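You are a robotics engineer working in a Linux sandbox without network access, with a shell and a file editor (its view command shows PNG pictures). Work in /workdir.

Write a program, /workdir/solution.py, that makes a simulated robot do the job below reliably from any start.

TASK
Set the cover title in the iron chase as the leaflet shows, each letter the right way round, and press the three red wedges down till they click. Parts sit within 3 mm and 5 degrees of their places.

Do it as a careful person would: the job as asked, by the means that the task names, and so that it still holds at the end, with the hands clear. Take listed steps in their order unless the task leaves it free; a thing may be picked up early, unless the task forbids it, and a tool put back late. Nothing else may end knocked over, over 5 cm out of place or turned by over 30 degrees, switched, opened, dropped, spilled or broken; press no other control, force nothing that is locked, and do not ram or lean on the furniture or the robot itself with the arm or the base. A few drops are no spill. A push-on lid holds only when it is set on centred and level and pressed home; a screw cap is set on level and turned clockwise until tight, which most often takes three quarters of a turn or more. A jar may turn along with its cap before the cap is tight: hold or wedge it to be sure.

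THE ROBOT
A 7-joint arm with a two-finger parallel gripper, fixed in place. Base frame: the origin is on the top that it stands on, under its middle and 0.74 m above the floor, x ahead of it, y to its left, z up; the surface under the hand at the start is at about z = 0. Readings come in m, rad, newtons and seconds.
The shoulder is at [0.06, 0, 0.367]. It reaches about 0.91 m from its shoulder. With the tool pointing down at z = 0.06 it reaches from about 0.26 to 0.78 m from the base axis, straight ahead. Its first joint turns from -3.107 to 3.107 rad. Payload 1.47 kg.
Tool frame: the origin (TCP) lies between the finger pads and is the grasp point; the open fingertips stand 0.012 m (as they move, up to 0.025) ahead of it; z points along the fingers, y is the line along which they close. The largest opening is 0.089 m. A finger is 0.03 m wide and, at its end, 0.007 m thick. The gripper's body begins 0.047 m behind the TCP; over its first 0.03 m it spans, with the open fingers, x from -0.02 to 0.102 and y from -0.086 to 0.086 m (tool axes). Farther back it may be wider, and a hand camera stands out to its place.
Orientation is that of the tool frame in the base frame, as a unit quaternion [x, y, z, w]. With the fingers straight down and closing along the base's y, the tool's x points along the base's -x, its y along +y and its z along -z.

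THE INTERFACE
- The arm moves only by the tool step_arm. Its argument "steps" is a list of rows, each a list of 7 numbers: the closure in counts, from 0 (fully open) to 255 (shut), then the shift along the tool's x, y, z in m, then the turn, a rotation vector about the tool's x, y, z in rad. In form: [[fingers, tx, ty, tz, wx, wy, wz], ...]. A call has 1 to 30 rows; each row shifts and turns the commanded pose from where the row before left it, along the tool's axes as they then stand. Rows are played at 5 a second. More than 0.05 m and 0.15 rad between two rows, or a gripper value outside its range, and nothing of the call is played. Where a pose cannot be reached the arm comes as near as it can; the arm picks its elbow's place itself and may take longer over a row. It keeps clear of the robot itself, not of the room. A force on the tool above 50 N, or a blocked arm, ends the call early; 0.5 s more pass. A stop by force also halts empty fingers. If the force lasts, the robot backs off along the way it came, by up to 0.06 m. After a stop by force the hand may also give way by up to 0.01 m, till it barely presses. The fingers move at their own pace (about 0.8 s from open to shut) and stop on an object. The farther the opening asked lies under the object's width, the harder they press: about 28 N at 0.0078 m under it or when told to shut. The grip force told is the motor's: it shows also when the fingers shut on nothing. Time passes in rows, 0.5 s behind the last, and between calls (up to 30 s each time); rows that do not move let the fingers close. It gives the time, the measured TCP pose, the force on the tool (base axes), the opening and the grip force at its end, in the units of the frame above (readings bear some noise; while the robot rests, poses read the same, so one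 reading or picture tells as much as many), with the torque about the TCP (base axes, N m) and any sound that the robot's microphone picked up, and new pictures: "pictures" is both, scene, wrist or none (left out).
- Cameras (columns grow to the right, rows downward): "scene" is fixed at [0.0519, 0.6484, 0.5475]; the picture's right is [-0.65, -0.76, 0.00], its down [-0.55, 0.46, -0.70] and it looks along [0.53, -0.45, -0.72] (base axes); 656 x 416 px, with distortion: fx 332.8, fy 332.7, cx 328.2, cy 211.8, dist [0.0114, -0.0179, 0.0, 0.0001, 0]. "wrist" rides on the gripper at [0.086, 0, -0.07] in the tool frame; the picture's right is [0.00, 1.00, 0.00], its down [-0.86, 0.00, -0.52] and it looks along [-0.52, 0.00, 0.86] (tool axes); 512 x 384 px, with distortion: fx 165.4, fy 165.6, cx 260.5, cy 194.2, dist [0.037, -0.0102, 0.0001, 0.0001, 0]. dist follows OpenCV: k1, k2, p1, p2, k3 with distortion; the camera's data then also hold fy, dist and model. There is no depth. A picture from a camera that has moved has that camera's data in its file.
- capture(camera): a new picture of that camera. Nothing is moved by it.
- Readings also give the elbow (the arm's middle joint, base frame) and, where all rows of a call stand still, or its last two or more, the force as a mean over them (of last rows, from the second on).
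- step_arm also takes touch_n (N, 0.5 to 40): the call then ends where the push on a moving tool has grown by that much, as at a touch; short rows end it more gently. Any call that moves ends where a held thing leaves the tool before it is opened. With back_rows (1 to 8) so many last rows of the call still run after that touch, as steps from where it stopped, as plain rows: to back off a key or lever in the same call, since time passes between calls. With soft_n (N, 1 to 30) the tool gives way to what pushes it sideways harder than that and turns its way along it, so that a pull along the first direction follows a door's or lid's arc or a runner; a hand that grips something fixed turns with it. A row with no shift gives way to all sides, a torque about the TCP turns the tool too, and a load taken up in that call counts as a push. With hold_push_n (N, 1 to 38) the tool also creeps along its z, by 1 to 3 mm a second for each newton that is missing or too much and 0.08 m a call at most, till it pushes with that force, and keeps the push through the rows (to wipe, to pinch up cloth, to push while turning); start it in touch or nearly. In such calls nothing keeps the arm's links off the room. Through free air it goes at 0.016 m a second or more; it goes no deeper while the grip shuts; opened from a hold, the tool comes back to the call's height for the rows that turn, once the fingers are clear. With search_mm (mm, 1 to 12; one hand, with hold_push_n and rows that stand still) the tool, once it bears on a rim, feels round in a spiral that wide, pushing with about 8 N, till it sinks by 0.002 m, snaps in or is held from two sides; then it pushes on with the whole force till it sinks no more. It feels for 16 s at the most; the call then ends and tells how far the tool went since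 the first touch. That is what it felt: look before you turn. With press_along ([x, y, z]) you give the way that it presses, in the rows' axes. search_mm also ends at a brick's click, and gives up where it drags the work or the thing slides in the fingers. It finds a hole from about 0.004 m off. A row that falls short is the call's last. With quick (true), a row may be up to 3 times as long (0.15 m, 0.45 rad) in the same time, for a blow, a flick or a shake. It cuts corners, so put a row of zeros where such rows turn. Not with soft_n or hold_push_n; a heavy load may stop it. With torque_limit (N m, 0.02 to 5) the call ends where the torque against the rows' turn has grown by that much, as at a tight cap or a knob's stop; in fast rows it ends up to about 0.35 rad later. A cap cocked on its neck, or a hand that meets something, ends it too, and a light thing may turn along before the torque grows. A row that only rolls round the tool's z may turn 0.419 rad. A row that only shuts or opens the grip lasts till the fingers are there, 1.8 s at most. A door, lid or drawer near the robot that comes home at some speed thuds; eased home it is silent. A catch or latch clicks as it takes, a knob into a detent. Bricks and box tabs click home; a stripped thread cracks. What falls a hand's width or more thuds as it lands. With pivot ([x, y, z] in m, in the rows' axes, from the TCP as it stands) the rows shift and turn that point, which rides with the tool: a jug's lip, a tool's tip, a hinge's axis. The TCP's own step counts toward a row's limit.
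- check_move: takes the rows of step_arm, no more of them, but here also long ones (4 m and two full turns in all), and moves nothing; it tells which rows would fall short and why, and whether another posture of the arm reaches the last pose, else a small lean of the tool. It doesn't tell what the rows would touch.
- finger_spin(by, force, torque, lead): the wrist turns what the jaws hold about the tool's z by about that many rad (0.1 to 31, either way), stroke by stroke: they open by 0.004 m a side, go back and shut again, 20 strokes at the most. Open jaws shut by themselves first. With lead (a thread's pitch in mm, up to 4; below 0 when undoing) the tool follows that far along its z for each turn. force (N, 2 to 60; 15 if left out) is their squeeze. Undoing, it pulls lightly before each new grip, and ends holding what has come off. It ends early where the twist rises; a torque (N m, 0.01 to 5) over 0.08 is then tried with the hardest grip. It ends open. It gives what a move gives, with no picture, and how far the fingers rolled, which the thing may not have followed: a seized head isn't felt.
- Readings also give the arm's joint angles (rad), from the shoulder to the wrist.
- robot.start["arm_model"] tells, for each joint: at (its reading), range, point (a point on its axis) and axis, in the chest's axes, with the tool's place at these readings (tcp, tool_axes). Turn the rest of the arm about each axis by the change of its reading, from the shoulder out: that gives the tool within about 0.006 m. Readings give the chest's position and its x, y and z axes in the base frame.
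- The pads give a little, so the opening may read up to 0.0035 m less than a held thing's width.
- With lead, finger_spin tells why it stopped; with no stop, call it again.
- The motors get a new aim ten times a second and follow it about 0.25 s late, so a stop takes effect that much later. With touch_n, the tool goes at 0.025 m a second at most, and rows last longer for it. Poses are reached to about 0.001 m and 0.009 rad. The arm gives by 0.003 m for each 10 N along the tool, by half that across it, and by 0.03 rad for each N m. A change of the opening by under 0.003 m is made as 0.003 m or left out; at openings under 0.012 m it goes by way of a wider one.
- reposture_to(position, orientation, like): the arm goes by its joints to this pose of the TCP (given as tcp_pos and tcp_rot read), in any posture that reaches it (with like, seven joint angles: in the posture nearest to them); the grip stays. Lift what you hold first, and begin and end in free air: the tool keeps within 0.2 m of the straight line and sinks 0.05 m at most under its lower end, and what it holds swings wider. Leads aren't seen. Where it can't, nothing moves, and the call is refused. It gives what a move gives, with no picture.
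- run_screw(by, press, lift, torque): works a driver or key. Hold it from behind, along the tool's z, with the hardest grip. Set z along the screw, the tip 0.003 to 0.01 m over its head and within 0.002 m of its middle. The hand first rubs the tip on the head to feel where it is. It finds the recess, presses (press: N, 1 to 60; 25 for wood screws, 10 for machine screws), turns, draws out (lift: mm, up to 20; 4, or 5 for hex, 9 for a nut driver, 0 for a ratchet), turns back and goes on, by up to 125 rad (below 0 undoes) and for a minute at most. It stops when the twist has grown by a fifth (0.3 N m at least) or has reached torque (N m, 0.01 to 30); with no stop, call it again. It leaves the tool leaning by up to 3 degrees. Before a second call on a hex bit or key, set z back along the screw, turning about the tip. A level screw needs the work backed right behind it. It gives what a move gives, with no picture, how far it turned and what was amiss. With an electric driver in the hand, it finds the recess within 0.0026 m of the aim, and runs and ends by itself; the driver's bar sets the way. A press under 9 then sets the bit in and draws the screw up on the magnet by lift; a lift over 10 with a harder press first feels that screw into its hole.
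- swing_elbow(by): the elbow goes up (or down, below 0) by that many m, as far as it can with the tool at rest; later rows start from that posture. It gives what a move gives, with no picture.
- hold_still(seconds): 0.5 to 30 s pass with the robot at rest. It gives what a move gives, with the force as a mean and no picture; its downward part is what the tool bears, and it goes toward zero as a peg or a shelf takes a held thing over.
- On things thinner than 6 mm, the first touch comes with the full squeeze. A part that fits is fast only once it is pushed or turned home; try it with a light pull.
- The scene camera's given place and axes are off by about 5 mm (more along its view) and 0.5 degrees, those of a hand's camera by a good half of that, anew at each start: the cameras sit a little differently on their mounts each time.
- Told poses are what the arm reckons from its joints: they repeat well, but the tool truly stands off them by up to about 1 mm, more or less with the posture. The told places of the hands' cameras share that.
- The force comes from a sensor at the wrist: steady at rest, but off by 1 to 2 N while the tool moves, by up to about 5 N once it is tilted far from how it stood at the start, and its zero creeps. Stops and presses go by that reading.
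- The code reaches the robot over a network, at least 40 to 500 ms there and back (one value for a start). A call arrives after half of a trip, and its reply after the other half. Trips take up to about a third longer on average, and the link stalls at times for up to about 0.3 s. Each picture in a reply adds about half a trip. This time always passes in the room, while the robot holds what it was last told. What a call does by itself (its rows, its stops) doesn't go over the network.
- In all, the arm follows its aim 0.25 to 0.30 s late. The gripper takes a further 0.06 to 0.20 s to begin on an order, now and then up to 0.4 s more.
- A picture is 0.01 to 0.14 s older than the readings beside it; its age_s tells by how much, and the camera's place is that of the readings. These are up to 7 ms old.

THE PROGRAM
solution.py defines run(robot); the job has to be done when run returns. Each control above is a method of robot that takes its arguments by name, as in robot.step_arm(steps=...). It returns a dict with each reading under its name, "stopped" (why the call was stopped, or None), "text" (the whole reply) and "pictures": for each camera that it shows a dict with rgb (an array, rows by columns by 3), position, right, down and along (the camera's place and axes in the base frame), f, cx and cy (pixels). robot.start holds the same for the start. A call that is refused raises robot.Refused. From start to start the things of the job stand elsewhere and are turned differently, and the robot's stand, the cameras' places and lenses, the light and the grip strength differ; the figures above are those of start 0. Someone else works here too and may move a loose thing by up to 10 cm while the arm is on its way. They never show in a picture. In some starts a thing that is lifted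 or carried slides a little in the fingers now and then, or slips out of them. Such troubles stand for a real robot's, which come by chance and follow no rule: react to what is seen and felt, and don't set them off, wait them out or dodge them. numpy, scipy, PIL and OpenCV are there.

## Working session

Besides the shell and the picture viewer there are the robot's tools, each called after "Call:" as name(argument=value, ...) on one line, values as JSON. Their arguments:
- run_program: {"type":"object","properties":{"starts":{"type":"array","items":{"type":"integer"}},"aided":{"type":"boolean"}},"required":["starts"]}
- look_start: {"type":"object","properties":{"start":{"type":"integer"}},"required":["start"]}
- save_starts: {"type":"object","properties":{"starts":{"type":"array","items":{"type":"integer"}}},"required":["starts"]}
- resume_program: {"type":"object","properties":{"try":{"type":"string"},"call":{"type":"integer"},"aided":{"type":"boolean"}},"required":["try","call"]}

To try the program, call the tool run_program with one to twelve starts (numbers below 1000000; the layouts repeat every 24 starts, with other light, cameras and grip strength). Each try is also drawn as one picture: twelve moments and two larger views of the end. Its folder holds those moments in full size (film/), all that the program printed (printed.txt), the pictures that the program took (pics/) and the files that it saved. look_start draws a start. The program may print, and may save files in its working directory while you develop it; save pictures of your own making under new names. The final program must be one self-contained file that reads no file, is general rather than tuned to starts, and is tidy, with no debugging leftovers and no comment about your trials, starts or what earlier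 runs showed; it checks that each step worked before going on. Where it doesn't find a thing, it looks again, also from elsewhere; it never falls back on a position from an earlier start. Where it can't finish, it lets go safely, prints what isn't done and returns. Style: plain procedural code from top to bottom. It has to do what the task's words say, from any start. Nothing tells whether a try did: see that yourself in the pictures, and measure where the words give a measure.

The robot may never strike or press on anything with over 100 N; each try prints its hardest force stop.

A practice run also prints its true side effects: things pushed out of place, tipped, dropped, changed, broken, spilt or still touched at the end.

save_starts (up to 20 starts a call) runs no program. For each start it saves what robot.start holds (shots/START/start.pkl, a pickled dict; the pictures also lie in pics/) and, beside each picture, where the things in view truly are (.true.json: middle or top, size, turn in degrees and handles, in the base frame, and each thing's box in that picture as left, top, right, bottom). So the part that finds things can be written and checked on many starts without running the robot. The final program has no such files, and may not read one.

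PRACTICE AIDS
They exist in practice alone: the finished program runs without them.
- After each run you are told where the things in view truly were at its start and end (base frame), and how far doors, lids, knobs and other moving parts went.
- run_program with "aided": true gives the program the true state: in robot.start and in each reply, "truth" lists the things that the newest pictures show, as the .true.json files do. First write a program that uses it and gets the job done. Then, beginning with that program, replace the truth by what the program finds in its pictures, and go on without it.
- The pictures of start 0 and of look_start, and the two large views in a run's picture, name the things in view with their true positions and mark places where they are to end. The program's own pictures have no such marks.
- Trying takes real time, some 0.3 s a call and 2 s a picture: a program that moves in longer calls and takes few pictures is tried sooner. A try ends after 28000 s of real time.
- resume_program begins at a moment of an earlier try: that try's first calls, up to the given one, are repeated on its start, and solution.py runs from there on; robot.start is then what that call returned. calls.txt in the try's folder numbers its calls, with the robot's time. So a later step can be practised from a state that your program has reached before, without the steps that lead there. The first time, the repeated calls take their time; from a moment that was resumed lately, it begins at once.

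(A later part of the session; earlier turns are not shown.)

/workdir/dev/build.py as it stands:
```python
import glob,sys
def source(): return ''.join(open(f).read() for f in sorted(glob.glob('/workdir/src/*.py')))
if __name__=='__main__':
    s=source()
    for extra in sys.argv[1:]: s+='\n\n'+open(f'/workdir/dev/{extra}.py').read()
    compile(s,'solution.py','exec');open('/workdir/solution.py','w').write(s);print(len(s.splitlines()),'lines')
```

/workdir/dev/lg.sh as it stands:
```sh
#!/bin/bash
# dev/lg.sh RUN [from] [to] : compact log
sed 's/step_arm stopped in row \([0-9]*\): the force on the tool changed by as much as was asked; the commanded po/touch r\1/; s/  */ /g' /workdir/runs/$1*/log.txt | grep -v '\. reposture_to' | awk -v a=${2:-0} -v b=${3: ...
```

View /workdir/tmp/a.png

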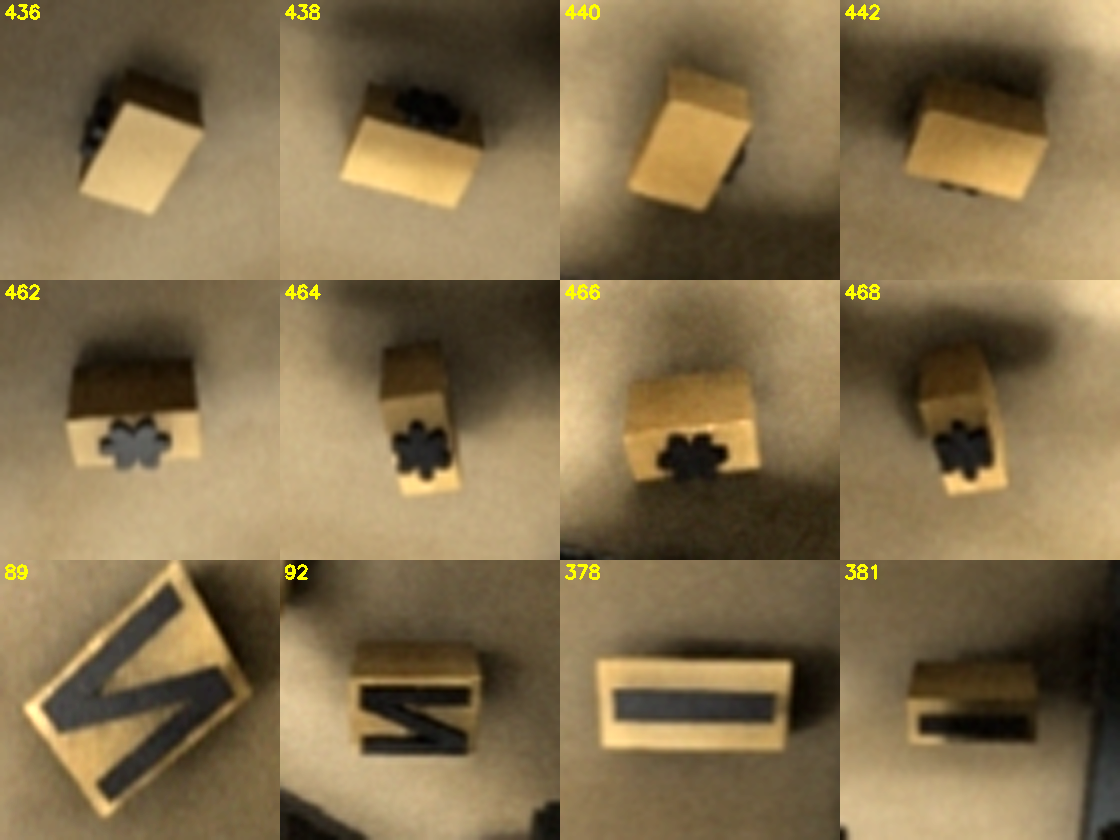

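```bash
cd /workdir && python dev/build.py dbg drop; df -h /workdir | tail -1
```

```text
2291 lines
/dev/vda        252G  2.5G   79G   4% /
```

Call:
run_program(starts=[312,313,314,315,316,318,319,321])

```text
start 312: the program ran to its end; ended at 2286 s after 934 calls; force stops 0; side effects: none; picture: runs/054_start312/film.png
truly, at the start (base frame, m): iron chase middle [0.314, 0.168, 0.014], turned -36.0 degrees; letter n block middle [0.495, 0.469, 0.015], turned 149.0 degrees; letter e block middle [0.203, 0.485, 0.018], turned 32.0 degrees; letter d block middle [0.47, 0.323, 0.018], turned -178.0 degrees; letter r block middle [0.382, 0.324, 0.018], turned -26.0 degrees; letter a block middle [0.403, 0.409, 0.018], turned -113.0 degrees; letter g block middle [0.219, 0.603, 0.018], turned 32.0 degrees; flower block middle [0.329, 0.441, 0.018], turned 68.0 degrees; letter y block middle [0.405, 0.629, 0.018], turned 2.0 degrees; letter r block middle [0.276, 0.608, 0.018], turned -20.0 degrees; letter a block middle [0.164, 0.553, 0.018], turned -27.0 degrees; letter i block middle [0.27, 0.312, 0.018], turned -99.0 degrees; letter d block middle [0.324, 0.652, 0.015], turned 41.0 degrees; flower block middle [0.251, 0.376, 0.018], turned -128.0 degrees; long bar middle [0.455, -0.238, 0.015], turned -170.0 degrees; long bar middle [0.277, -0.041, 0.015], turned 50.0 degrees
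truly, at the end (base frame, m): iron chase middle [0.315, 0.167, 0.014], turned -35.0 degrees; letter n block middle [0.273, 0.232, 0.021], turned -35.0 degrees; letter e block middle [0.289, 0.221, 0.021], turned -35.0 degrees; letter d block middle [0.306, 0.209, 0.021], turned -35.0 degrees; letter r block middle [0.323, 0.196, 0.021], turned -35.0 degrees; letter a block middle [0.342, 0.183, 0.021], turned -35.0 degrees; letter g block middle [0.36, 0.17, 0.021], turned -35.0 degrees; flower block middle [0.342, 0.137, 0.021], turned -35.0 degrees; letter y block middle [0.263, 0.192, 0.021], turned -35.0 degrees; letter r block middle [0.281, 0.18, 0.021], turned -35.0 degrees; letter a block middle [0.299, 0.167, 0.021], turned -35.0 degrees; letter i block middle [0.313, 0.157, 0.021], turned 145.0 degrees; letter d block middle [0.327, 0.147, 0.021], turned -35.0 degrees; flower block middle [0.248, 0.203, 0.021], turned 145.0 degrees; long bar middle [0.282, 0.151, 0.018], turned 145.0 degrees; long bar middle [0.33, 0.219, 0.018], turned -35.0 degrees
Looking again: let fall on purpose.
Looking again: let fall on purpose.
Looking again: let fall on purpose.
Looking again: the letter Y is not in the grip as it should be.
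Looking again: let fall on purpose.
Looking again: the thin strip does not show in its place.
Looking again: stopped in row 10: the held thing left the tool; the commanded pose is now the measured one.
Looking again: the thin strip does not show in its place.
Looking again: let fall on purpose.
Looking again: let fall on purpose.
Looking again: the letter G does not show in its place.
Looking again: the thin strip does not show in its place.
Looking again: let fall on purpose.
The title is set and the wedges have clicked.
cpu 338 mem 327 real 2925 s, sim 2286 s, troubles 13

start 313: the program ran to its end; ended at 2119 s after 966 calls; force stops 0; side effects: none; picture: runs/054_start313/film.png
truly, at the start (base frame, m): iron chase middle [0.3, 0.29, 0.014], turned -90.0 degrees; letter n block middle [0.435, 0.345, 0.018], turned 64.0 degrees; letter e block middle [0.458, 0.48, 0.018], turned 25.0 degrees; letter d block middle [0.315, 0.728, 0.018], turned 16.0 degrees; letter r block middle [0.474, 0.535, 0.018], turned -140.0 degrees; letter a block middle [0.204, 0.68, 0.018], turned -110.0 degrees; letter g block middle [0.471, 0.586, 0.018], turned -177.0 degrees; flower block middle [0.421, 0.295, 0.018], turned 112.0 degrees; letter y block middle [0.131, 0.583, 0.011], turned 162.0 degrees; letter r block middle [0.366, 0.455, 0.018], turned 172.0 degrees; letter a block middle [0.192, 0.735, 0.018], turned -103.0 degrees; letter i block middle [0.287, 0.509, 0.018], turned 170.0 degrees; letter d block middle [0.226, 0.416, 0.018], turned -91.0 degrees; flower block middle [0.156, 0.628, 0.018], turned 11.0 degrees; long bar middle [0.442, 0.04, 0.015], turned -119.0 degrees; long bar middle [0.262, 0.07, 0.015], turned -113.0 degrees
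truly, at the end (base frame, m): iron chase middle [0.3, 0.29, 0.014], turned -90.0 degrees; letter n block middle [0.329, 0.362, 0.021], turned 90.0 degrees; letter e block middle [0.329, 0.342, 0.021], turned -90.0 degrees; letter d block middle [0.291, 0.268, 0.021], turned -90.0 degrees; letter r block middle [0.291, 0.325, 0.021], turned -90.0 degrees; letter a block middle [0.291, 0.303, 0.021], turned -90.0 degrees; letter g block middle [0.329, 0.255, 0.021], turned -90.0 degrees; flower block middle [0.291, 0.365, 0.021], turned 90.0 degrees; letter y block middle [0.291, 0.347, 0.021], turned -90.0 degrees; letter r block middle [0.329, 0.3, 0.021], turned -90.0 degrees; letter a block middle [0.329, 0.277, 0.021], turned -90.0 degrees; letter i block middle [0.291, 0.285, 0.021], turned -90.0 degrees; letter d block middle [0.329, 0.321, 0.021], turned -90.0 degrees; flower block middle [0.291, 0.251, 0.021], turned 90.0 degrees; long bar middle [0.268, 0.308, 0.018], turned -90.0 degrees; long bar middle [0.351, 0.308, 0.018], turned -90.0 degrees
Looking again: let fall on purpose.
Looking again: let fall on purpose.
Looking again: let fall on purpose.
Looking again: let fall on purpose.
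Looking again: let fall on purpose.
Looking again: let fall on purpose.
The title is set and the wedges have clicked.
cpu 183 mem 338 real 2707 s, sim 2119 s, troubles 6

start 314: the program ran to its end; ended at 1864 s after 819 calls; force stops 0; side effects: none; picture: runs/054_start314/film.png
truly, at the start (base frame, m): iron chase middle [0.29, 0.206, 0.014], turned -91.0 degrees; letter n block middle [0.425, 0.1, 0.018], turned 116.0 degrees; letter e block middle [0.448, 0.462, 0.018], turned -59.0 degrees; letter d block middle [0.245, 0.625, 0.018], turned 3.0 degrees; letter r block middle [0.317, 0.613, 0.018], turned 67.0 degrees; letter a block middle [0.331, 0.341, 0.018], turned 26.0 degrees; letter g block middle [0.159, 0.418, 0.018], turned -113.0 degrees; flower block middle [0.176, 0.217, 0.018], turned 133.0 degrees; letter y block middle [0.16, 0.517, 0.018], turned 32.0 degrees; letter r block middle [0.198, 0.624, 0.018], turned 35.0 degrees; letter a block middle [0.157, 0.341, 0.018], turned -66.0 degrees; letter i block middle [0.379, 0.467, 0.018], turned 148.0 degrees; letter d block middle [0.356, 0.421, 0.018], turned -117.0 degrees; flower block middle [0.271, 0.34, 0.018], turned -178.0 degrees; long bar middle [0.474, -0.073, 0.015], turned -157.0 degrees; long bar middle [0.254, -0.01, 0.015], turned 64.0 degrees
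truly, at the end (base frame, m): iron chase middle [0.291, 0.207, 0.014], turned -92.0 degrees; letter n block middle [0.322, 0.278, 0.021], turned -92.0 degrees; letter e block middle [0.321, 0.258, 0.021], turned -92.0 degrees; letter d block middle [0.281, 0.186, 0.021], turned -92.0 degrees; letter r block middle [0.283, 0.242, 0.021], turned -92.0 degrees; letter a block middle [0.319, 0.193, 0.021], turned -92.0 degrees; letter g block middle [0.319, 0.171, 0.021], turned -92.0 degrees; flower block middle [0.281, 0.168, 0.021], turned 88.0 degrees; letter y block middle [0.284, 0.264, 0.021], turned -92.0 degrees; letter r block middle [0.32, 0.216, 0.021], turned -92.0 degrees; letter a block middle [0.282, 0.22, 0.021], turned -92.0 degrees; letter i block middle [0.282, 0.202, 0.021], turned 88.0 degrees; letter d block middle [0.321, 0.237, 0.021], turned -92.0 degrees; flower block middle [0.284, 0.282, 0.021], turned -92.0 degrees; long bar middle [0.26, 0.226, 0.018], turned -92.0 degrees; long bar middle [0.343, 0.223, 0.018], turned 88.0 degrees
Looking again: let fall on purpose.
Looking again: let fall on purpose.
Looking again: the held thing left the tool; the commanded pose is now the measured one.
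Looking again: let fall on purpose.
The title is set and the wedges have clicked.
cpu 108 mem 333 real 2415 s, sim 1864 s, troubles 4

start 315: the program ran to its end; ended at 2582 s after 1099 calls; force stops 0; side effects: none; picture: runs/054_start315/film.png
truly, at the start (base frame, m): iron chase middle [0.286, 0.302, 0.014], turned -89.0 degrees; letter n block middle [0.347, 0.469, 0.018], turned 98.0 degrees; letter e block middle [0.479, 0.562, 0.015], turned -69.0 degrees; letter d block middle [0.319, 0.545, 0.018], turned -143.0 degrees; letter r block middle [0.261, 0.506, 0.018], turned -81.0 degrees; letter a block middle [0.154, 0.749, 0.018], turned 17.0 degrees; letter g block middle [0.244, 0.446, 0.018], turned 83.0 degrees; flower block middle [0.34, 0.183, 0.018], turned 102.0 degrees; letter y block middle [0.252, 0.742, 0.018], turned -41.0 degrees; letter r block middle [0.199, 0.485, 0.018], turned 106.0 degrees; letter a block middle [0.447, 0.374, 0.018], turned -179.0 degrees; letter i block middle [0.377, 0.712, 0.018], turned -47.0 degrees; letter d block middle [0.217, 0.672, 0.018], turned -44.0 degrees; flower block middle [0.166, 0.358, 0.018], turned -90.0 degrees; long bar middle [0.416, 0.148, 0.015], turned 70.0 degrees; long bar middle [0.396, 0.034, 0.015], turned -20.0 degrees
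truly, at the end (base frame, m): iron chase middle [0.287, 0.303, 0.014], turned -89.0 degrees; letter n block middle [0.315, 0.375, 0.021], turned 91.0 degrees; letter e block middle [0.315, 0.355, 0.021], turned -89.0 degrees; letter d block middle [0.315, 0.335, 0.021], turned -89.0 degrees; letter r block middle [0.277, 0.338, 0.021], turned -89.0 degrees; letter a block middle [0.278, 0.315, 0.021], turned -89.0 degrees; letter g block middle [0.316, 0.268, 0.021], turned -89.0 degrees; flower block middle [0.278, 0.263, 0.021], turned 91.0 degrees; letter y block middle [0.277, 0.36, 0.021], turned -89.0 degrees; letter r block middle [0.316, 0.313, 0.021], turned -89.0 degrees; letter a block middle [0.316, 0.291, 0.021], turned -89.0 degrees; letter i block middle [0.278, 0.298, 0.021], turned -89.0 degrees; letter d block middle [0.278, 0.281, 0.021], turned -89.0 degrees; flower block middle [0.277, 0.378, 0.021], turned -89.0 degrees; long bar middle [0.338, 0.321, 0.018], turned 91.0 degrees; long bar middle [0.255, 0.32, 0.018], turned 91.0 degrees
Looking again: let fall on purpose.
Looking again: stopped in row 9: the held thing left the tool; the commanded pose is now the measured one.
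Looking again: let fall on purpose.
Looking again: let fall on purpose.
Looking again: let fall on purpose.
Looking again: let fall on purpose.
Looking again: let fall on purpose.
Looking again: the long wedge met something on the way down.
Not done: the letter E is 1.3 mm and 6 degrees off.
cpu 143 mem 329 real 3095 s, sim 2581 s, troubles 8

start 316: the program ran to its end; ended at 1856 s after 779 calls; force stops 0; side effects: none; picture: runs/054_start316/film.png
truly, at the start (base frame, m): iron chase middle [0.3, 0.24, 0.014], turned -90.0 degrees; letter n block middle [0.403, 0.315, 0.018], turned -14.0 degrees; letter e block middle [0.264, 0.409, 0.018], turned -26.0 degrees; letter d block middle [0.48, 0.627, 0.018], turned -123.0 degrees; letter r block middle [0.174, 0.697, 0.016], turned 6.0 degrees; letter a block middle [0.452, 0.502, 0.018], turned 85.0 degrees; letter g block middle [0.148, 0.528, 0.016], turned -132.0 degrees; flower block middle [0.389, 0.712, 0.007], turned 63.0 degrees; letter y block middle [0.179, 0.297, 0.018], turned -9.0 degrees; letter r block middle [0.158, 0.463, 0.018], turned 86.0 degrees; letter a block middle [0.148, 0.349, 0.016], turned -70.0 degrees; letter i block middle [0.276, 0.655, 0.018], turned 10.0 degrees; letter d block middle [0.403, 0.449, 0.018], turned -149.0 degrees; flower block middle [0.208, 0.366, 0.018], turned -176.0 degrees; long bar middle [0.44, 0.102, 0.015], turned -114.0 degrees; long bar middle [0.491, -0.017, 0.015], turned 157.0 degrees
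truly, at the end (base frame, m): iron chase middle [0.301, 0.24, 0.014], turned -90.0 degrees; letter n block middle [0.329, 0.312, 0.021], turned -90.0 degrees; letter e block middle [0.329, 0.292, 0.021], turned -90.0 degrees; letter d block middle [0.291, 0.219, 0.021], turned -90.0 degrees; letter r block middle [0.291, 0.275, 0.021], turned -90.0 degrees; letter a block middle [0.291, 0.253, 0.021], turned -90.0 degrees; letter g block middle [0.329, 0.205, 0.021], turned -90.0 degrees; flower block middle [0.291, 0.201, 0.021], turned -90.0 degrees; letter y block middle [0.291, 0.297, 0.021], turned -90.0 degrees; letter r block middle [0.329, 0.25, 0.021], turned -90.0 degrees; letter a block middle [0.329, 0.228, 0.021], turned -90.0 degrees; letter i block middle [0.291, 0.235, 0.021], turned 90.0 degrees; letter d block middle [0.329, 0.272, 0.021], turned -90.0 degrees; flower block middle [0.291, 0.315, 0.021], turned -90.0 degrees; long bar middle [0.352, 0.258, 0.018], turned -90.0 degrees; long bar middle [0.268, 0.258, 0.018], turned -90.0 degrees
Looking again: let fall on purpose.
Looking again: the held thing left the tool; the commanded pose is now the measured one.
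The title is set and the wedges have clicked.
cpu 107 mem 338 real 2335 s, sim 1856 s, troubles 2

start 318: the program ran to its end; ended at 1909 s after 843 calls; force stops 0; side effects: none; picture: runs/054_start318/film.png
truly, at the start (base frame, m): iron chase middle [0.319, 0.18, 0.014], turned -3.0 degrees; letter n block middle [0.453, 0.335, 0.018], turned -135.0 degrees; letter e block middle [0.467, 0.401, 0.018], turned -2.0 degrees; letter d block middle [0.433, 0.464, 0.018], turned -35.0 degrees; letter r block middle [0.23, 0.623, 0.018], turned 29.0 degrees; letter a block middle [0.361, 0.447, 0.018], turned -105.0 degrees; letter g block middle [0.332, 0.32, 0.018], turned 22.0 degrees; flower block middle [0.291, 0.428, 0.018], turned 57.0 degrees; letter y block middle [0.188, 0.31, 0.018], turned 133.0 degrees; letter r block middle [0.178, 0.58, 0.018], turned 18.0 degrees; letter a block middle [0.327, 0.643, 0.018], turned -130.0 degrees; letter i block middle [0.428, 0.387, 0.018], turned 131.0 degrees; letter d block middle [0.204, 0.53, 0.018], turned -149.0 degrees; flower block middle [0.268, 0.329, 0.018], turned 28.0 degrees; long bar middle [0.326, -0.117, 0.015], turned -175.0 degrees; long bar middle [0.403, -0.031, 0.015], turned 126.0 degrees
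truly, at the end (base frame, m): iron chase middle [0.319, 0.181, 0.014], turned -3.0 degrees; letter n block middle [0.249, 0.213, 0.021], turned -3.0 degrees; letter e block middle [0.269, 0.212, 0.021], turned -3.0 degrees; letter d block middle [0.29, 0.211, 0.021], turned -3.0 degrees; letter r block middle [0.284, 0.173, 0.021], turned -3.0 degrees; letter a block middle [0.334, 0.209, 0.021], turned -3.0 degrees; letter g block middle [0.356, 0.208, 0.021], turned -3.0 degrees; flower block middle [0.358, 0.169, 0.021], turned -3.0 degrees; letter y block middle [0.262, 0.174, 0.021], turned -3.0 degrees; letter r block middle [0.311, 0.21, 0.021], turned -3.0 degrees; letter a block middle [0.306, 0.172, 0.021], turned -3.0 degrees; letter i block middle [0.324, 0.171, 0.021], turned -3.0 degrees; letter d block middle [0.341, 0.17, 0.021], turned -3.0 degrees; flower block middle [0.244, 0.175, 0.021], turned -3.0 degrees; long bar middle [0.3, 0.15, 0.018], turned 177.0 degrees; long bar middle [0.304, 0.233, 0.018], turned 177.0 degrees
Looking again: let fall on purpose.
Looking again: the letter N is not in the grip as it should be.
Looking again: the letter N is not in the grip as it should be.
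Looking again: let fall on purpose.
Looking again: let fall on purpose.
Looking again: the held thing left the tool; the commanded pose is now the measured one.
Looking again: let fall on purpose.
Looking again: the held thing left the tool; the commanded pose is now the measured one.
Looking again: the held thing left the tool; the commanded pose is now the measured one.
Looking again: let fall on purpose.
The title is set and the wedges have clicked.
cpu 113 mem 329 real 2424 s, sim 1909 s, troubles 10

start 319: the program ran to its end; ended at 2621 s after 1045 calls; force stops 0; side effects: none; picture: runs/054_start319/film.png
truly, at the start (base frame, m): iron chase middle [0.289, 0.224, 0.014], turned 8.0 degrees; letter n block middle [0.441, 0.405, 0.018], turned 26.0 degrees; letter e block middle [0.192, 0.552, 0.018], turned 67.0 degrees; letter d block middle [0.33, 0.546, 0.018], turned 74.0 degrees; letter r block middle [0.295, 0.657, 0.018], turned 159.0 degrees; letter a block middle [0.341, 0.386, 0.018], turned -2.0 degrees; letter g block middle [0.373, 0.443, 0.018], turned 111.0 degrees; flower block middle [0.385, 0.557, 0.018], turned -170.0 degrees; letter y block middle [0.148, 0.608, 0.018], turned 111.0 degrees; letter r block middle [0.291, 0.393, 0.018], turned -103.0 degrees; letter a block middle [0.208, 0.406, 0.018], turned 53.0 degrees; letter i block middle [0.456, 0.596, 0.018], turned 166.0 degrees; letter d block middle [0.214, 0.677, 0.018], turned 165.0 degrees; flower block middle [0.443, 0.208, 0.018], turned -168.0 degrees; long bar middle [0.201, -0.13, 0.015], turned 88.0 degrees; long bar middle [0.236, 0.064, 0.015], turned 36.0 degrees
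truly, at the end (base frame, m): iron chase middle [0.289, 0.225, 0.014], turned 8.0 degrees; letter n block middle [0.214, 0.244, 0.021], turned -172.0 degrees; letter e block middle [0.234, 0.247, 0.021], turned 8.0 degrees; letter d block middle [0.254, 0.249, 0.021], turned 8.0 degrees; letter r block middle [0.256, 0.211, 0.021], turned 8.0 degrees; letter a block middle [0.298, 0.255, 0.021], turned 8.0 degrees; letter g block middle [0.321, 0.259, 0.021], turned 8.0 degrees; flower block middle [0.33, 0.221, 0.021], turned -172.0 degrees; letter y block middle [0.234, 0.208, 0.021], turned 8.0 degrees; letter r block middle [0.276, 0.252, 0.021], turned 8.0 degrees; letter a block middle [0.278, 0.214, 0.021], turned 8.0 degrees; letter i block middle [0.296, 0.217, 0.021], turned 8.0 degrees; letter d block middle [0.312, 0.219, 0.021], turned 8.0 degrees; flower block middle [0.216, 0.206, 0.021], turned -172.0 degrees; long bar middle [0.276, 0.191, 0.018], turned -172.0 degrees; long bar middle [0.265, 0.274, 0.018], turned -172.0 degrees
Looking again: let fall on purpose.
Looking again: let fall on purpose.
Looking again: let fall on purpose.
Looking again: let fall on purpose.
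Looking again: let fall on purpose.
Looking again: let fall on purpose.
Looking again: the side bar does not go into its place.
The title is set and the wedges have clicked.
cpu 160 mem 333 real 3114 s, sim 2620 s, troubles 7

start 321: the program ran to its end; ended at 3177 s after 1449 calls; force stops 0; side effects: none; picture: runs/054_start321/film.png
truly, at the start (base frame, m): iron chase middle [0.296, 0.266, 0.014], turned -90.0 degrees; letter n block middle [0.189, 0.594, 0.018], turned -63.0 degrees; letter e block middle [0.429, 0.317, 0.018], turned 99.0 degrees; letter d block middle [0.314, 0.707, 0.018], turned 23.0 degrees; letter r block middle [0.167, 0.652, 0.018], turned -64.0 degrees; letter a block middle [0.415, 0.423, 0.018], turned 163.0 degrees; letter g block middle [0.407, 0.499, 0.018], turned -114.0 degrees; flower block middle [0.426, 0.374, 0.018], turned -38.0 degrees; letter y block middle [0.392, 0.709, 0.018], turned 51.0 degrees; letter r block middle [0.183, 0.362, 0.018], turned -106.0 degrees; letter a block middle [0.233, 0.742, 0.012], turned 85.0 degrees; letter i block middle [0.414, 0.606, 0.018], turned 88.0 degrees; letter d block middle [0.316, 0.466, 0.018], turned -41.0 degrees; flower block middle [0.431, 0.569, 0.018], turned -106.0 degrees; long bar middle [0.398, 0.217, 0.015], turned 97.0 degrees; long bar middle [0.39, 0.117, 0.015], turned 11.0 degrees
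truly, at the end (base frame, m): iron chase middle [0.297, 0.266, 0.014], turned -90.0 degrees; letter n block middle [0.325, 0.338, 0.021], turned 90.0 degrees; letter e block middle [0.325, 0.318, 0.021], turned -90.0 degrees; letter d block middle [0.287, 0.245, 0.021], turned -90.0 degrees; letter r block middle [0.287, 0.301, 0.021], turned -90.0 degrees; letter a block middle [0.325, 0.254, 0.021], turned -90.0 degrees; letter g block middle [0.326, 0.231, 0.021], turned -90.0 degrees; flower block middle [0.287, 0.341, 0.021], turned 90.0 degrees; letter y block middle [0.287, 0.323, 0.021], turned -90.0 degrees; letter r block middle [0.325, 0.276, 0.021], turned -90.0 degrees; letter a block middle [0.287, 0.279, 0.021], turned -90.0 degrees; letter i block middle [0.287, 0.261, 0.021], turned 90.0 degrees; letter d block middle [0.325, 0.298, 0.021], turned -90.0 degrees; flower block middle [0.287, 0.227, 0.021], turned 90.0 degrees; long bar middle [0.348, 0.284, 0.018], turned 90.0 degrees; long bar middle [0.265, 0.284, 0.018], turned 90.0 degrees
Looking again: let fall on purpose.
Looking again: let fall on purpose.
Looking again: let fall on purpose.
Looking again: let fall on purpose.
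Looking again: let fall on purpose.
Looking again: let fall on purpose.
Looking again: there is no way to grip a flower block.
Looking again: there is no way to grip a flower block.
Looking again: there is no way to grip a flower block.
Looking again: there is no way to grip a flower block.
Looking again: the letter I does not show in its place.
Looking again: the letter R does not show in its place.
Looking again: the letter A does not show in its place.
Looking again: the letter I does not show in its place.
Looking again: the letter D does not show in its place.
Looking again: the thin strip does not show in its place.
Looking again: let fall on purpose.
The title is set and the wedges have clicked.
cpu 250 mem 363 real 3757 s, sim 3177 s, troubles 17
```

```bash
cd /workdir; dev/lg.sh 054_start315 | grep -E "form .*E\[" | tail -5 | cut -c1-100; echo; dev/lg.sh 054_start312 | grep -E "DROP|TROUBLE|UNSEEN|OUT|slide|scan_chase" | cut -c1-130; echo;  dev/lg.sh 054_start321 900 1300 | grep -E "DROP|TROUBLE|slide|scan_chase|  by| by " | cut -c1-130 | head -40
```

```text
 275 631.4 form lo[ 0.9 -0.0 0.0] N[1.1 0.0 0.1] E[2.0 0.4 0.3] (3)
 431 1015.0 form lo[ 1.6 -0.0 0.0] N[0.6 0.3 0.5] E[0.4 0.2 0.1] D[0.4 0.2 0.0] R[0.7 0.2 0.2] A[0.5
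 794 1911.5 form lo[ 0.3 -0.2 0.2] N[0.7 0.8 0.0] E[0.3 0.7 0.2] D[0.3 0.5 0.9] R[0.5 0.5 0.1] A[0.6
1096 2576.8 form lo[ 0.0 -0.2 0.1] N[ 0.4 -0.0 0.4] E[-0.7 0.6 6.3] D[-0.1 -0.2 0.3] R[ 0.2 -0.1 0.6

 133 319.0 DROP [D [253.3 177.2 71.4] m0.73 r0.88] over chase
 135 322.0 TROUBLE in set_in : let fall on purpose
 181 430.6 DROP [R [300.4 210.3 72.2] up[-0.1 -0.2 1.0] m0.71 r0.90] over chase
 183 433.7 TROUBLE in set_in : let fall on purpose
 190 448.3 form lo[ 1.2 -0.2 0.2] N[ 0.1 -0.1 0.5] EUNSEEN DUNSEEN (4)
 190 448.3 scan_chase for ['R', 'R'] 84s found [R [293.0 209.6 43.5] m0.68 r0.80]
 258 640.3 DROP [G [349.8 127.4 72.8] up[-0.1 -0.4 0.9] m0.73 r0.90] over chase
 260 644.2 TROUBLE in set_in : let fall on purpose
 408 1008.7 TROUBLE in check_hold : the letter Y is not in the grip as it should be
 452 1116.1 DROP [R [274.1 150.7 69.6] up[ 0.1 -0.1 1.0] m0.73 r0.92] over chase
 454 1119.0 TROUBLE in set_in : let fall on purpose
 489 1202.7 TROUBLE in look_at_slot : the thin strip does not show in its place
 504 1233.7 TROUBLE in take : stopped in row 10: the held thing left the tool; the commanded pose is now the measured one
 533 1301.9 TROUBLE in look_at_slot : the thin strip does not show in its place
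 549 1335.3 DROP [I [341.7 135.2 69.2] m0.74 r0.83] over chase
 551 1338.4 TROUBLE in set_in : let fall on purpose
 643 1555.2 DROP [D [330.9 166.8 70.4] m0.67 r0.93] over chase
 645 1558.3 TROUBLE in set_in : let fall on purpose
 652 1574.0 form lo[ 1.0 -0.1 0.1] N[0.3 0.3 0.1] E[0.1 0.2 0.2] D[-0.1 0.2 0.7] R[-0.0 0.0 0.4] A[-0.1 0.1 0.1] GUNSEEN th[ 1.9 -
 652 1574.0 scan_chase for ['D', 'D'] 97s found [D [359.1 166.3 41.2] up[ 0.1 0.0 -1.0] m0.75 r0.00]
 717 1762.5 TROUBLE in look_at_slot : the letter G does not show in its place
 779 1916.5 TROUBLE in look_at_slot : the thin strip does not show in its place
 802 1969.8 DROP [side bar [389.8 134.1 82.9] up[-0.0 -0.3 1.0] m0.81 r0.00] over chase
 804 1972.8 TROUBLE in set_in : let fall on purpose
 811 1985.5 scan_chase for ['side bar'] 26s found [side bar [385.9 119.9 29.7] m0.75 r0.00]
 842 2090.4 form NUNSEEN E[-1.7 0.5 0.5] (17)
 895 2216.3 form NUNSEEN (19)

 959 2107.7 DROP [* [316.9 191.1 69.9] up[ 0.3 -0.2 0.9] m0.63 r0.95] over chase
 961 2110.6 TROUBLE in set_in : let fall on purpose
 986 2169.0 TROUBLE in pick : there is no way to grip a flower block
 989 2173.9 TROUBLE in pick : there is no way to grip a flower block
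 992 2178.9 slide [* [305.0 197.6 16.0] up[-1.0 -0.0 -0.0] m0.73 r0.00]
 992 2178.9 by [-7.6 18.5 0.0] 0 deg
1015 2241.0 TROUBLE in pick : there is no way to grip a flower block
1018 2245.8 TROUBLE in pick : there is no way to grip a flower block
1021 2250.5 slide [* [317.7 203.4 16.0] up[-1.0 0.0 -0.0] m0.71 r0.00]
1021 2250.5 by [ -0.0 -20.0 0.0] 0 deg
1073 2376.6 TROUBLE in look_at_slot : the letter I does not show in its place
1080 2386.7 scan_chase for ['thin strip'] 10s found [thin strip [298.5 283.0 18.0] up[ 0.0 -0.1 1.0] m0.81 r0.00]
1087 2412.5 TROUBLE in look_at_slot : the letter R does not show in its place
1101 2442.1 TROUBLE in look_at_slot : the letter A does not show in its place
1115 2472.6 TROUBLE in look_at_slot : the letter I does not show in its place
1129 2502.9 TROUBLE in look_at_slot : the letter D does not show in its place
```

```bash
cd /workdir && dev/lg.sh 054_start321 1020 1260 | grep -vE "chase \[|touch r|hold_still|free_hand|recover|refresh|in hand|took" | cut -c1-200 | head -90
```

```text
1021 2250.5 slide [* [317.7 203.4 16.0] up[-1.0 0.0 -0.0] m0.71 r0.00]
1021 2250.5 by [ -0.0 -20.0 0.0] 0 deg
1026 2269.6 look_round
1032 2282.6 form lo[ 1.5 -0.0 0.0] N[0.3 0.4 1.2] E[-0.8 0.4 1.2] D[-0.1 0.4 1.9] R[0.1 0.2 0.3] A[0.2 0.1 0.3] G[ 2.7 -2.5 9.2] thUNSEEN *[ 0.3 -1.3 1.2] Y[ 1.1 -3.5 2.3] R[ 0.8 -6.0 4.4] A
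1032 2282.6 identify [* [298.3 203.0 16.2] up[-1.0 0.0 0.0] m0.71 r0.00]
1040 2298.4 forget [* [298.3 203.0 16.2] up[-1.0 0.0 0.0] m0.71 r0.00]
1042 2305.2 advance <Y>
1042 2305.2 inspect [* [298.8 205.9 16.5] up[-1.0 0.0 -0.0] m0.70 r0.37]
1044 2311.5 stage [* [299.4 205.9 16.0] up[-1.0 0.0 -0.0] m0.70 r0.00]
1050 2326.5 put_down
1053 2334.3 lowered: off [-0.5 -0.1 0.5] [-0.1 0.1 0.3] q [ 1.1 0.7 0.0 1.9 -0.1 0.8 -0.0]
1056 2339.2 advance <G>
1056 2339.2 identify [* [284.9 431.9 13.0] up[-1.0 -0.0 0.0] m0.70 r0.00]
1064 2354.8 forget [* [284.9 431.9 13.0] up[-1.0 -0.0 0.0] m0.70 r0.00]
1066 2359.8 push [G [322.3 228.0 20.8] m0.68 r0.91]
1071 2373.8 pushed to [ 0.2 -2.5 0.3] force [ 2.2 0.6 -0.2]
1073 2376.6 form G[ 0.2 -2.4 0.6] I[ 0.5 -11.3 3.8] D[ 0.3 -13.8 5.3] (4)
1073 2376.6 TROUBLE in look_at_slot : the letter I does not show in its place
1074 2378.1 look_round
1080 2386.7 form lo[ 1.5 -0.0 0.0] N[0.0 0.6 0.0] E[-0.6 0.4 0.5] D[-0.3 0.2 1.3] R[-0.1 -0.0 0.3] A[ 0.0 -0.1 0.1] G[ 0.3 -2.5 0.6] thUNSEEN *[ 0.6 -0.9 1.7] Y[ 1.0 -3.5 3.6] R[ 0.7 -6.3 4.
1080 2386.7 forget [thin strip [305.5 283.1 18.1] m0.78 r0.00]
1080 2386.7 scan_chase for ['thin strip'] 10s found [thin strip [298.5 283.0 18.0] up[ 0.0 -0.1 1.0] m0.81 r0.00]
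1080 2386.7 advance <Y>
1080 2386.7 push [Y [282.5 321.9 20.5] m0.60 r0.92]
1085 2409.5 pushed to [1.0 1.1 0.0] force [ 0.6 -0.1 -0.1]
1087 2412.5 form th[ 0.9 -2.6 5.3] *[ 0.6 -1.5 2.4] R[ 1.4 -6.2 4.9] A[ 1.4 -9.3 4.7] I[ 0.8 -11.4 5.9] D[ 1.7 -13.8 4.1] (7)
1087 2412.5 TROUBLE in look_at_slot : the letter R does not show in its place
1088 2414.0 look_round
1094 2424.8 form lo[ 1.5 -0.2 0.2] N[0.1 0.2 0.4] E[-0.2 0.2 0.4] D[-0.1 0.1 0.8] R[0.0 0.1 0.7] A[0.3 0.2 0.7] G[0.6 0.1 0.6] th[0.9 0.2 0.1] *[ 0.4 -1.2 1.3] Y[0.8 0.4 0.0] R[ 1.3 -6.1 4.3
1094 2424.8 advance <R>
1094 2424.8 push [R [280.0 299.4 20.7] m0.59 r0.90]
1099 2439.3 pushed to [1.3 0.9 0.2] force [ 0.7 -0.5 -0.1]
1101 2442.1 form *[ 0.3 -1.5 1.2] A[ 1.3 -9.3 4.6] I[ 1.5 -11.4 5.0] D[ 1.5 -13.9 5.0] (7)
1101 2442.1 TROUBLE in look_at_slot : the letter A does not show in its place
1102 2443.6 look_round
1108 2454.4 form lo[ 1.5 -0.1 0.1] N[0.0 0.2 0.2] E[-0.3 0.2 0.3] D[-0.2 0.1 0.4] R[0.1 0.1 0.1] A[0.3 0.2 0.5] G[0.5 0.1 0.9] th[0.7 0.2 0.0] *[ 0.2 -1.2 0.5] Y[0.6 0.3 0.4] R[0.5 0.4 1.0] 
1108 2454.4 advance <A>
1108 2454.4 push [A [277.0 277.0 20.5] m0.59 r0.91]
1113 2469.6 pushed to [1.3 1.0 0.0] force [ 0.3 -0.5 0.1]
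1115 2472.6 form I[ 1.4 -11.6 5.1] D[ 1.0 -14.0 4.2] (7)
1115 2472.6 TROUBLE in look_at_slot : the letter I does not show in its place
1116 2474.2 look_round
1122 2484.9 form lo[ 1.7 -0.0 0.0] N[0.0 0.3 0.2] E[-0.4 0.3 0.4] D[-0.2 0.2 1.3] R[0.2 0.1 0.1] A[0.4 0.2 0.4] G[0.6 0.1 0.2] th[1.0 0.3 0.0] *[ 0.2 -1.1 0.8] Y[0.5 0.3 0.2] R[0.6 0.4 1.0] 
1122 2484.9 advance <I>
1122 2484.9 push [I [274.9 259.4 20.4] m0.73 r0.86]
1127 2500.0 pushed to [ 1.4 0.5 -0.1] force [ 0.7 -0.4 -0.2]
1129 2502.9 form I[1.8 0.1 0.4] D[ 1.2 -14.2 4.4] (7)
1129 2502.9 TROUBLE in look_at_slot : the letter D does not show in its place
1130 2504.4 look_round
1136 2515.3 form lo[ 1.7 -0.1 0.0] N[0.0 0.3 0.1] E[-0.4 0.3 0.1] D[-0.3 0.2 1.7] R[0.1 0.2 0.4] A[0.3 0.3 0.1] G[0.7 0.2 0.6] th[1.0 0.3 0.1] *[ 0.3 -1.1 1.3] Y[0.5 0.3 0.4] R[0.4 0.3 1.2] 
1136 2515.3 advance <D>
1136 2515.3 push [D [272.4 242.4 20.5] m0.61 r0.93]
1141 2531.0 pushed to [ -0.3 -13.9 -0.0] force [ 2.2 0.4 -0.0]
1143 2534.0 form D[ -1.0 -14.1 1.0] (14)
1143 2534.0 -> miss [ -1.0 -14.1 -0.0] 1.0 deg things 23
1143 2534.0 advance <D>
1143 2534.0 push [D [272.0 245.1 20.5] m0.61 r0.93]
1148 2550.4 pushed to [-1.0 1.7 -0.0] force [ 0.8 -0.8 0.1]
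1150 2553.2 form (7)
1150 2553.2 -> miss [ 0.2 0.1 -0.0] 0.0 deg things 23
1150 2553.2 survey_again
1182 2597.1 form lo[ 1.8 -0.1 0.1] N[0.2 0.6 0.4] E[-0.2 0.5 0.4] D[-0.1 0.5 0.4] R[0.2 0.4 0.0] A[0.3 0.6 0.1] G[0.6 0.5 0.6] th[0.9 0.5 0.0] *[ 0.1 -1.0 0.6] Y[0.5 0.2 0.3] R[0.1 0.1 0.7] 
1182 2597.1 advance <*>
1182 2597.1 inspect [* [283.9 431.8 13.0] up[-1.0 -0.0 0.0] m0.62 r0.77]
1184 2602.7 stage [* [284.3 431.8 13.0] up[-1.0 -0.0 -0.0] m0.62 r0.00] <*>
1190 2617.5 put_down
1194 2630.2 lowered: off [ 0.1 -0.4 -0.0] [ 0.1 -0.1 0.2] q [ 1.4 1.3 -0.0 1.0 -0.6 1.7 2.6]
1197 2635.5 advance <*>
1197 2635.5 identify [* [329.4 431.4 17.5] m0.62 r0.00]
1206 2650.8 forget [* [329.4 431.4 17.5] m0.62 r0.00]
1206 2650.8 inspect [* [328.9 432.8 17.9] m0.58 r0.87]
1208 2653.9 set_in [* [329.0 433.1 17.5] m0.58 r0.95] <*>
1217 2675.8 lowered: off [-0.0 -0.4 0.7] [ 0.1 -0.4 -0.2] q [ 0.8 0.3 -0.0 2.8 -0.1 0.0 -0.7]
1221 2682.8 push [* [275.8 226.2 20.5] m0.58 r0.95]
1226 2697.6 pushed to [ 0.8 1.3 -0.0] force [ 1.2 -1.9 -0.0]
1228 2700.9 form (14)
1228 2700.9 -> miss [0.7 0.5 0.0] 0.7 deg things 23
1228 2700.9 advance <long bar>
1228 2700.9 inspect [long bar [389.1 118.0 15.0] m0.71 r0.00]
1230 2705.5 set_in [long bar [389.2 117.5 15.0] m0.71 r0.00] <long bar>
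1240 2731.2 lowered: off [ 0.5 0.2 -1.2] [-0.1 -0.3 -0.1] q [ 0.8 0.3 0.0 2.9 -0.1 -0.0 -0.7]
1242 2734.1 push [long bar [256.9 253.1 18.0] m0.71 r0.00]
1247 2749.0 pushed to [ 0.6 -6.7 0.0] force [ 1.4 -0.2 0.0]
1247 2749.0 push [long bar [256.7 283.0 18.0] m0.71 r0.00]
1252 2764.0 pushed to [0.6 1.4 0.0] force [ 0.6 -1.3 0.0]
1254 2766.7 form (9)
1254 2766.7 -> miss [ 0.1 0.5 -0.0] 0.0 deg things 23
1254 2766.7 advance <side bar>
1254 2766.7 inspect [side bar [390.1 58.4 14.9] m0.73 r0.00]
1256 2770.5 set_in [side bar [388.6 58.9 14.9] m0.73 r0.00] <side bar>
```

```bash
cd /workdir && dev/lg.sh 054_start312 486 500 | cut -c1-200; dev/lg.sh 054_start312 530 541 | grep form | cut -c1-220;  dev/lg.sh 054_start312 714 790 | grep form | cut -c1-250
```

```text
 487 1198.2 pushed to [ 0.6 0.8 -0.0] force [-0.1 -1.2 0.1]
 489 1202.7 chase [-0.4 0.4 0.0] [ 0.0 -0.0 -0.0] match 0.75
 489 1202.7 form G[1.6 0.4 0.7] th[2.3 0.6 0.1] R[1.5 0.5 0.1] (9)
 489 1202.7 TROUBLE in look_at_slot : the thin strip does not show in its place
 489 1202.7 recover
 489 1202.7 free_hand
 490 1202.7 . hold_still [0.32, 0.1, 0.09, 2.9, -0.04, 0.15, -1.68]
 490 1204.5 look_round
 496 1213.8 chase [ 0.0 0.0 -0.0] [-0.0 0.0 -0.1] match 0.74
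 496 1213.8 form lo[ 1.0 -0.0 0.0] N[0.1 0.3 0.2] E[-0.0 0.2 0.3] D[-0.1 0.1 0.0] R[0.1 0.0 0.3] A[0.0 0.1 0.7] G[1.2 0.0 0.2] th[1.9 0.2 0.2] *[ 0.0 -0.0 0.1] Y[0.1 0.1 0.4] R[1.2 0.2 0.2] 
 496 1213.8 advance <A>
 496 1213.8 inspect [A [165.3 552.2 17.4] m0.72 r0.82]
 498 1220.1 refresh [-0.1 0.0 0.1] [ 0.0 -0.0 0.0]
 498 1220.1 set_in [A [165.2 552.3 17.5] m0.72 r0.91] <A>
 533 1301.9 form G[1.5 0.4 0.8] th[2.3 0.5 0.0] (7)
 540 1312.9 form lo[ 1.0 -0.0 0.0] N[0.1 0.3 0.0] E[-0.0 0.2 0.3] D[-0.0 0.2 0.4] R[0.0 0.1 0.3] A[0.0 0.2 0.7] G[1.1 0.1 0.6] th[1.9 0.2 0.2] *[ 0.1 -0.0 0.3] Y[ 0.1 -0.2 0.7] R[ 0.0 -0.1 1
 717 1762.5 form G[2.5 0.2 0.5] (4)
 724 1773.2 form lo[ 1.1 -0.1 0.1] N[0.1 0.4 0.3] E[-0.1 0.4 0.3] D[0.0 0.3 0.2] R[0.2 0.2 0.5] A[0.1 0.3 0.3] G[2.3 0.2 0.5] th[2.1 0.1 0.1] *[0.1 0.1 0.4] Y[ 0.1 -0.3 0.2] R[-0.1 -0.4 1.3]
 731 1791.3 form th[ 2.1 -0.2 0.0] (14)
 753 1846.8 form *[1.9 0.3 0.3] (4)
 779 1916.5 form th[2.5 1.0 0.1] *[2.1 0.5 0.1] (12)
 786 1928.1 form lo[ 1.1 -0.1 0.1] N[0.1 0.2 0.1] E[-0.0 0.2 0.3] D[-0.1 0.1 0.3] R[-0.1 0.0 0.2] A[0.0 0.2 0.1] G[0.5 0.1 0.2] th[2.2 0.2 0.0] *[0.1 0.3 0.6] Y[0.2 0.2 0.4] R[0.0 0.2 0.9] A
```

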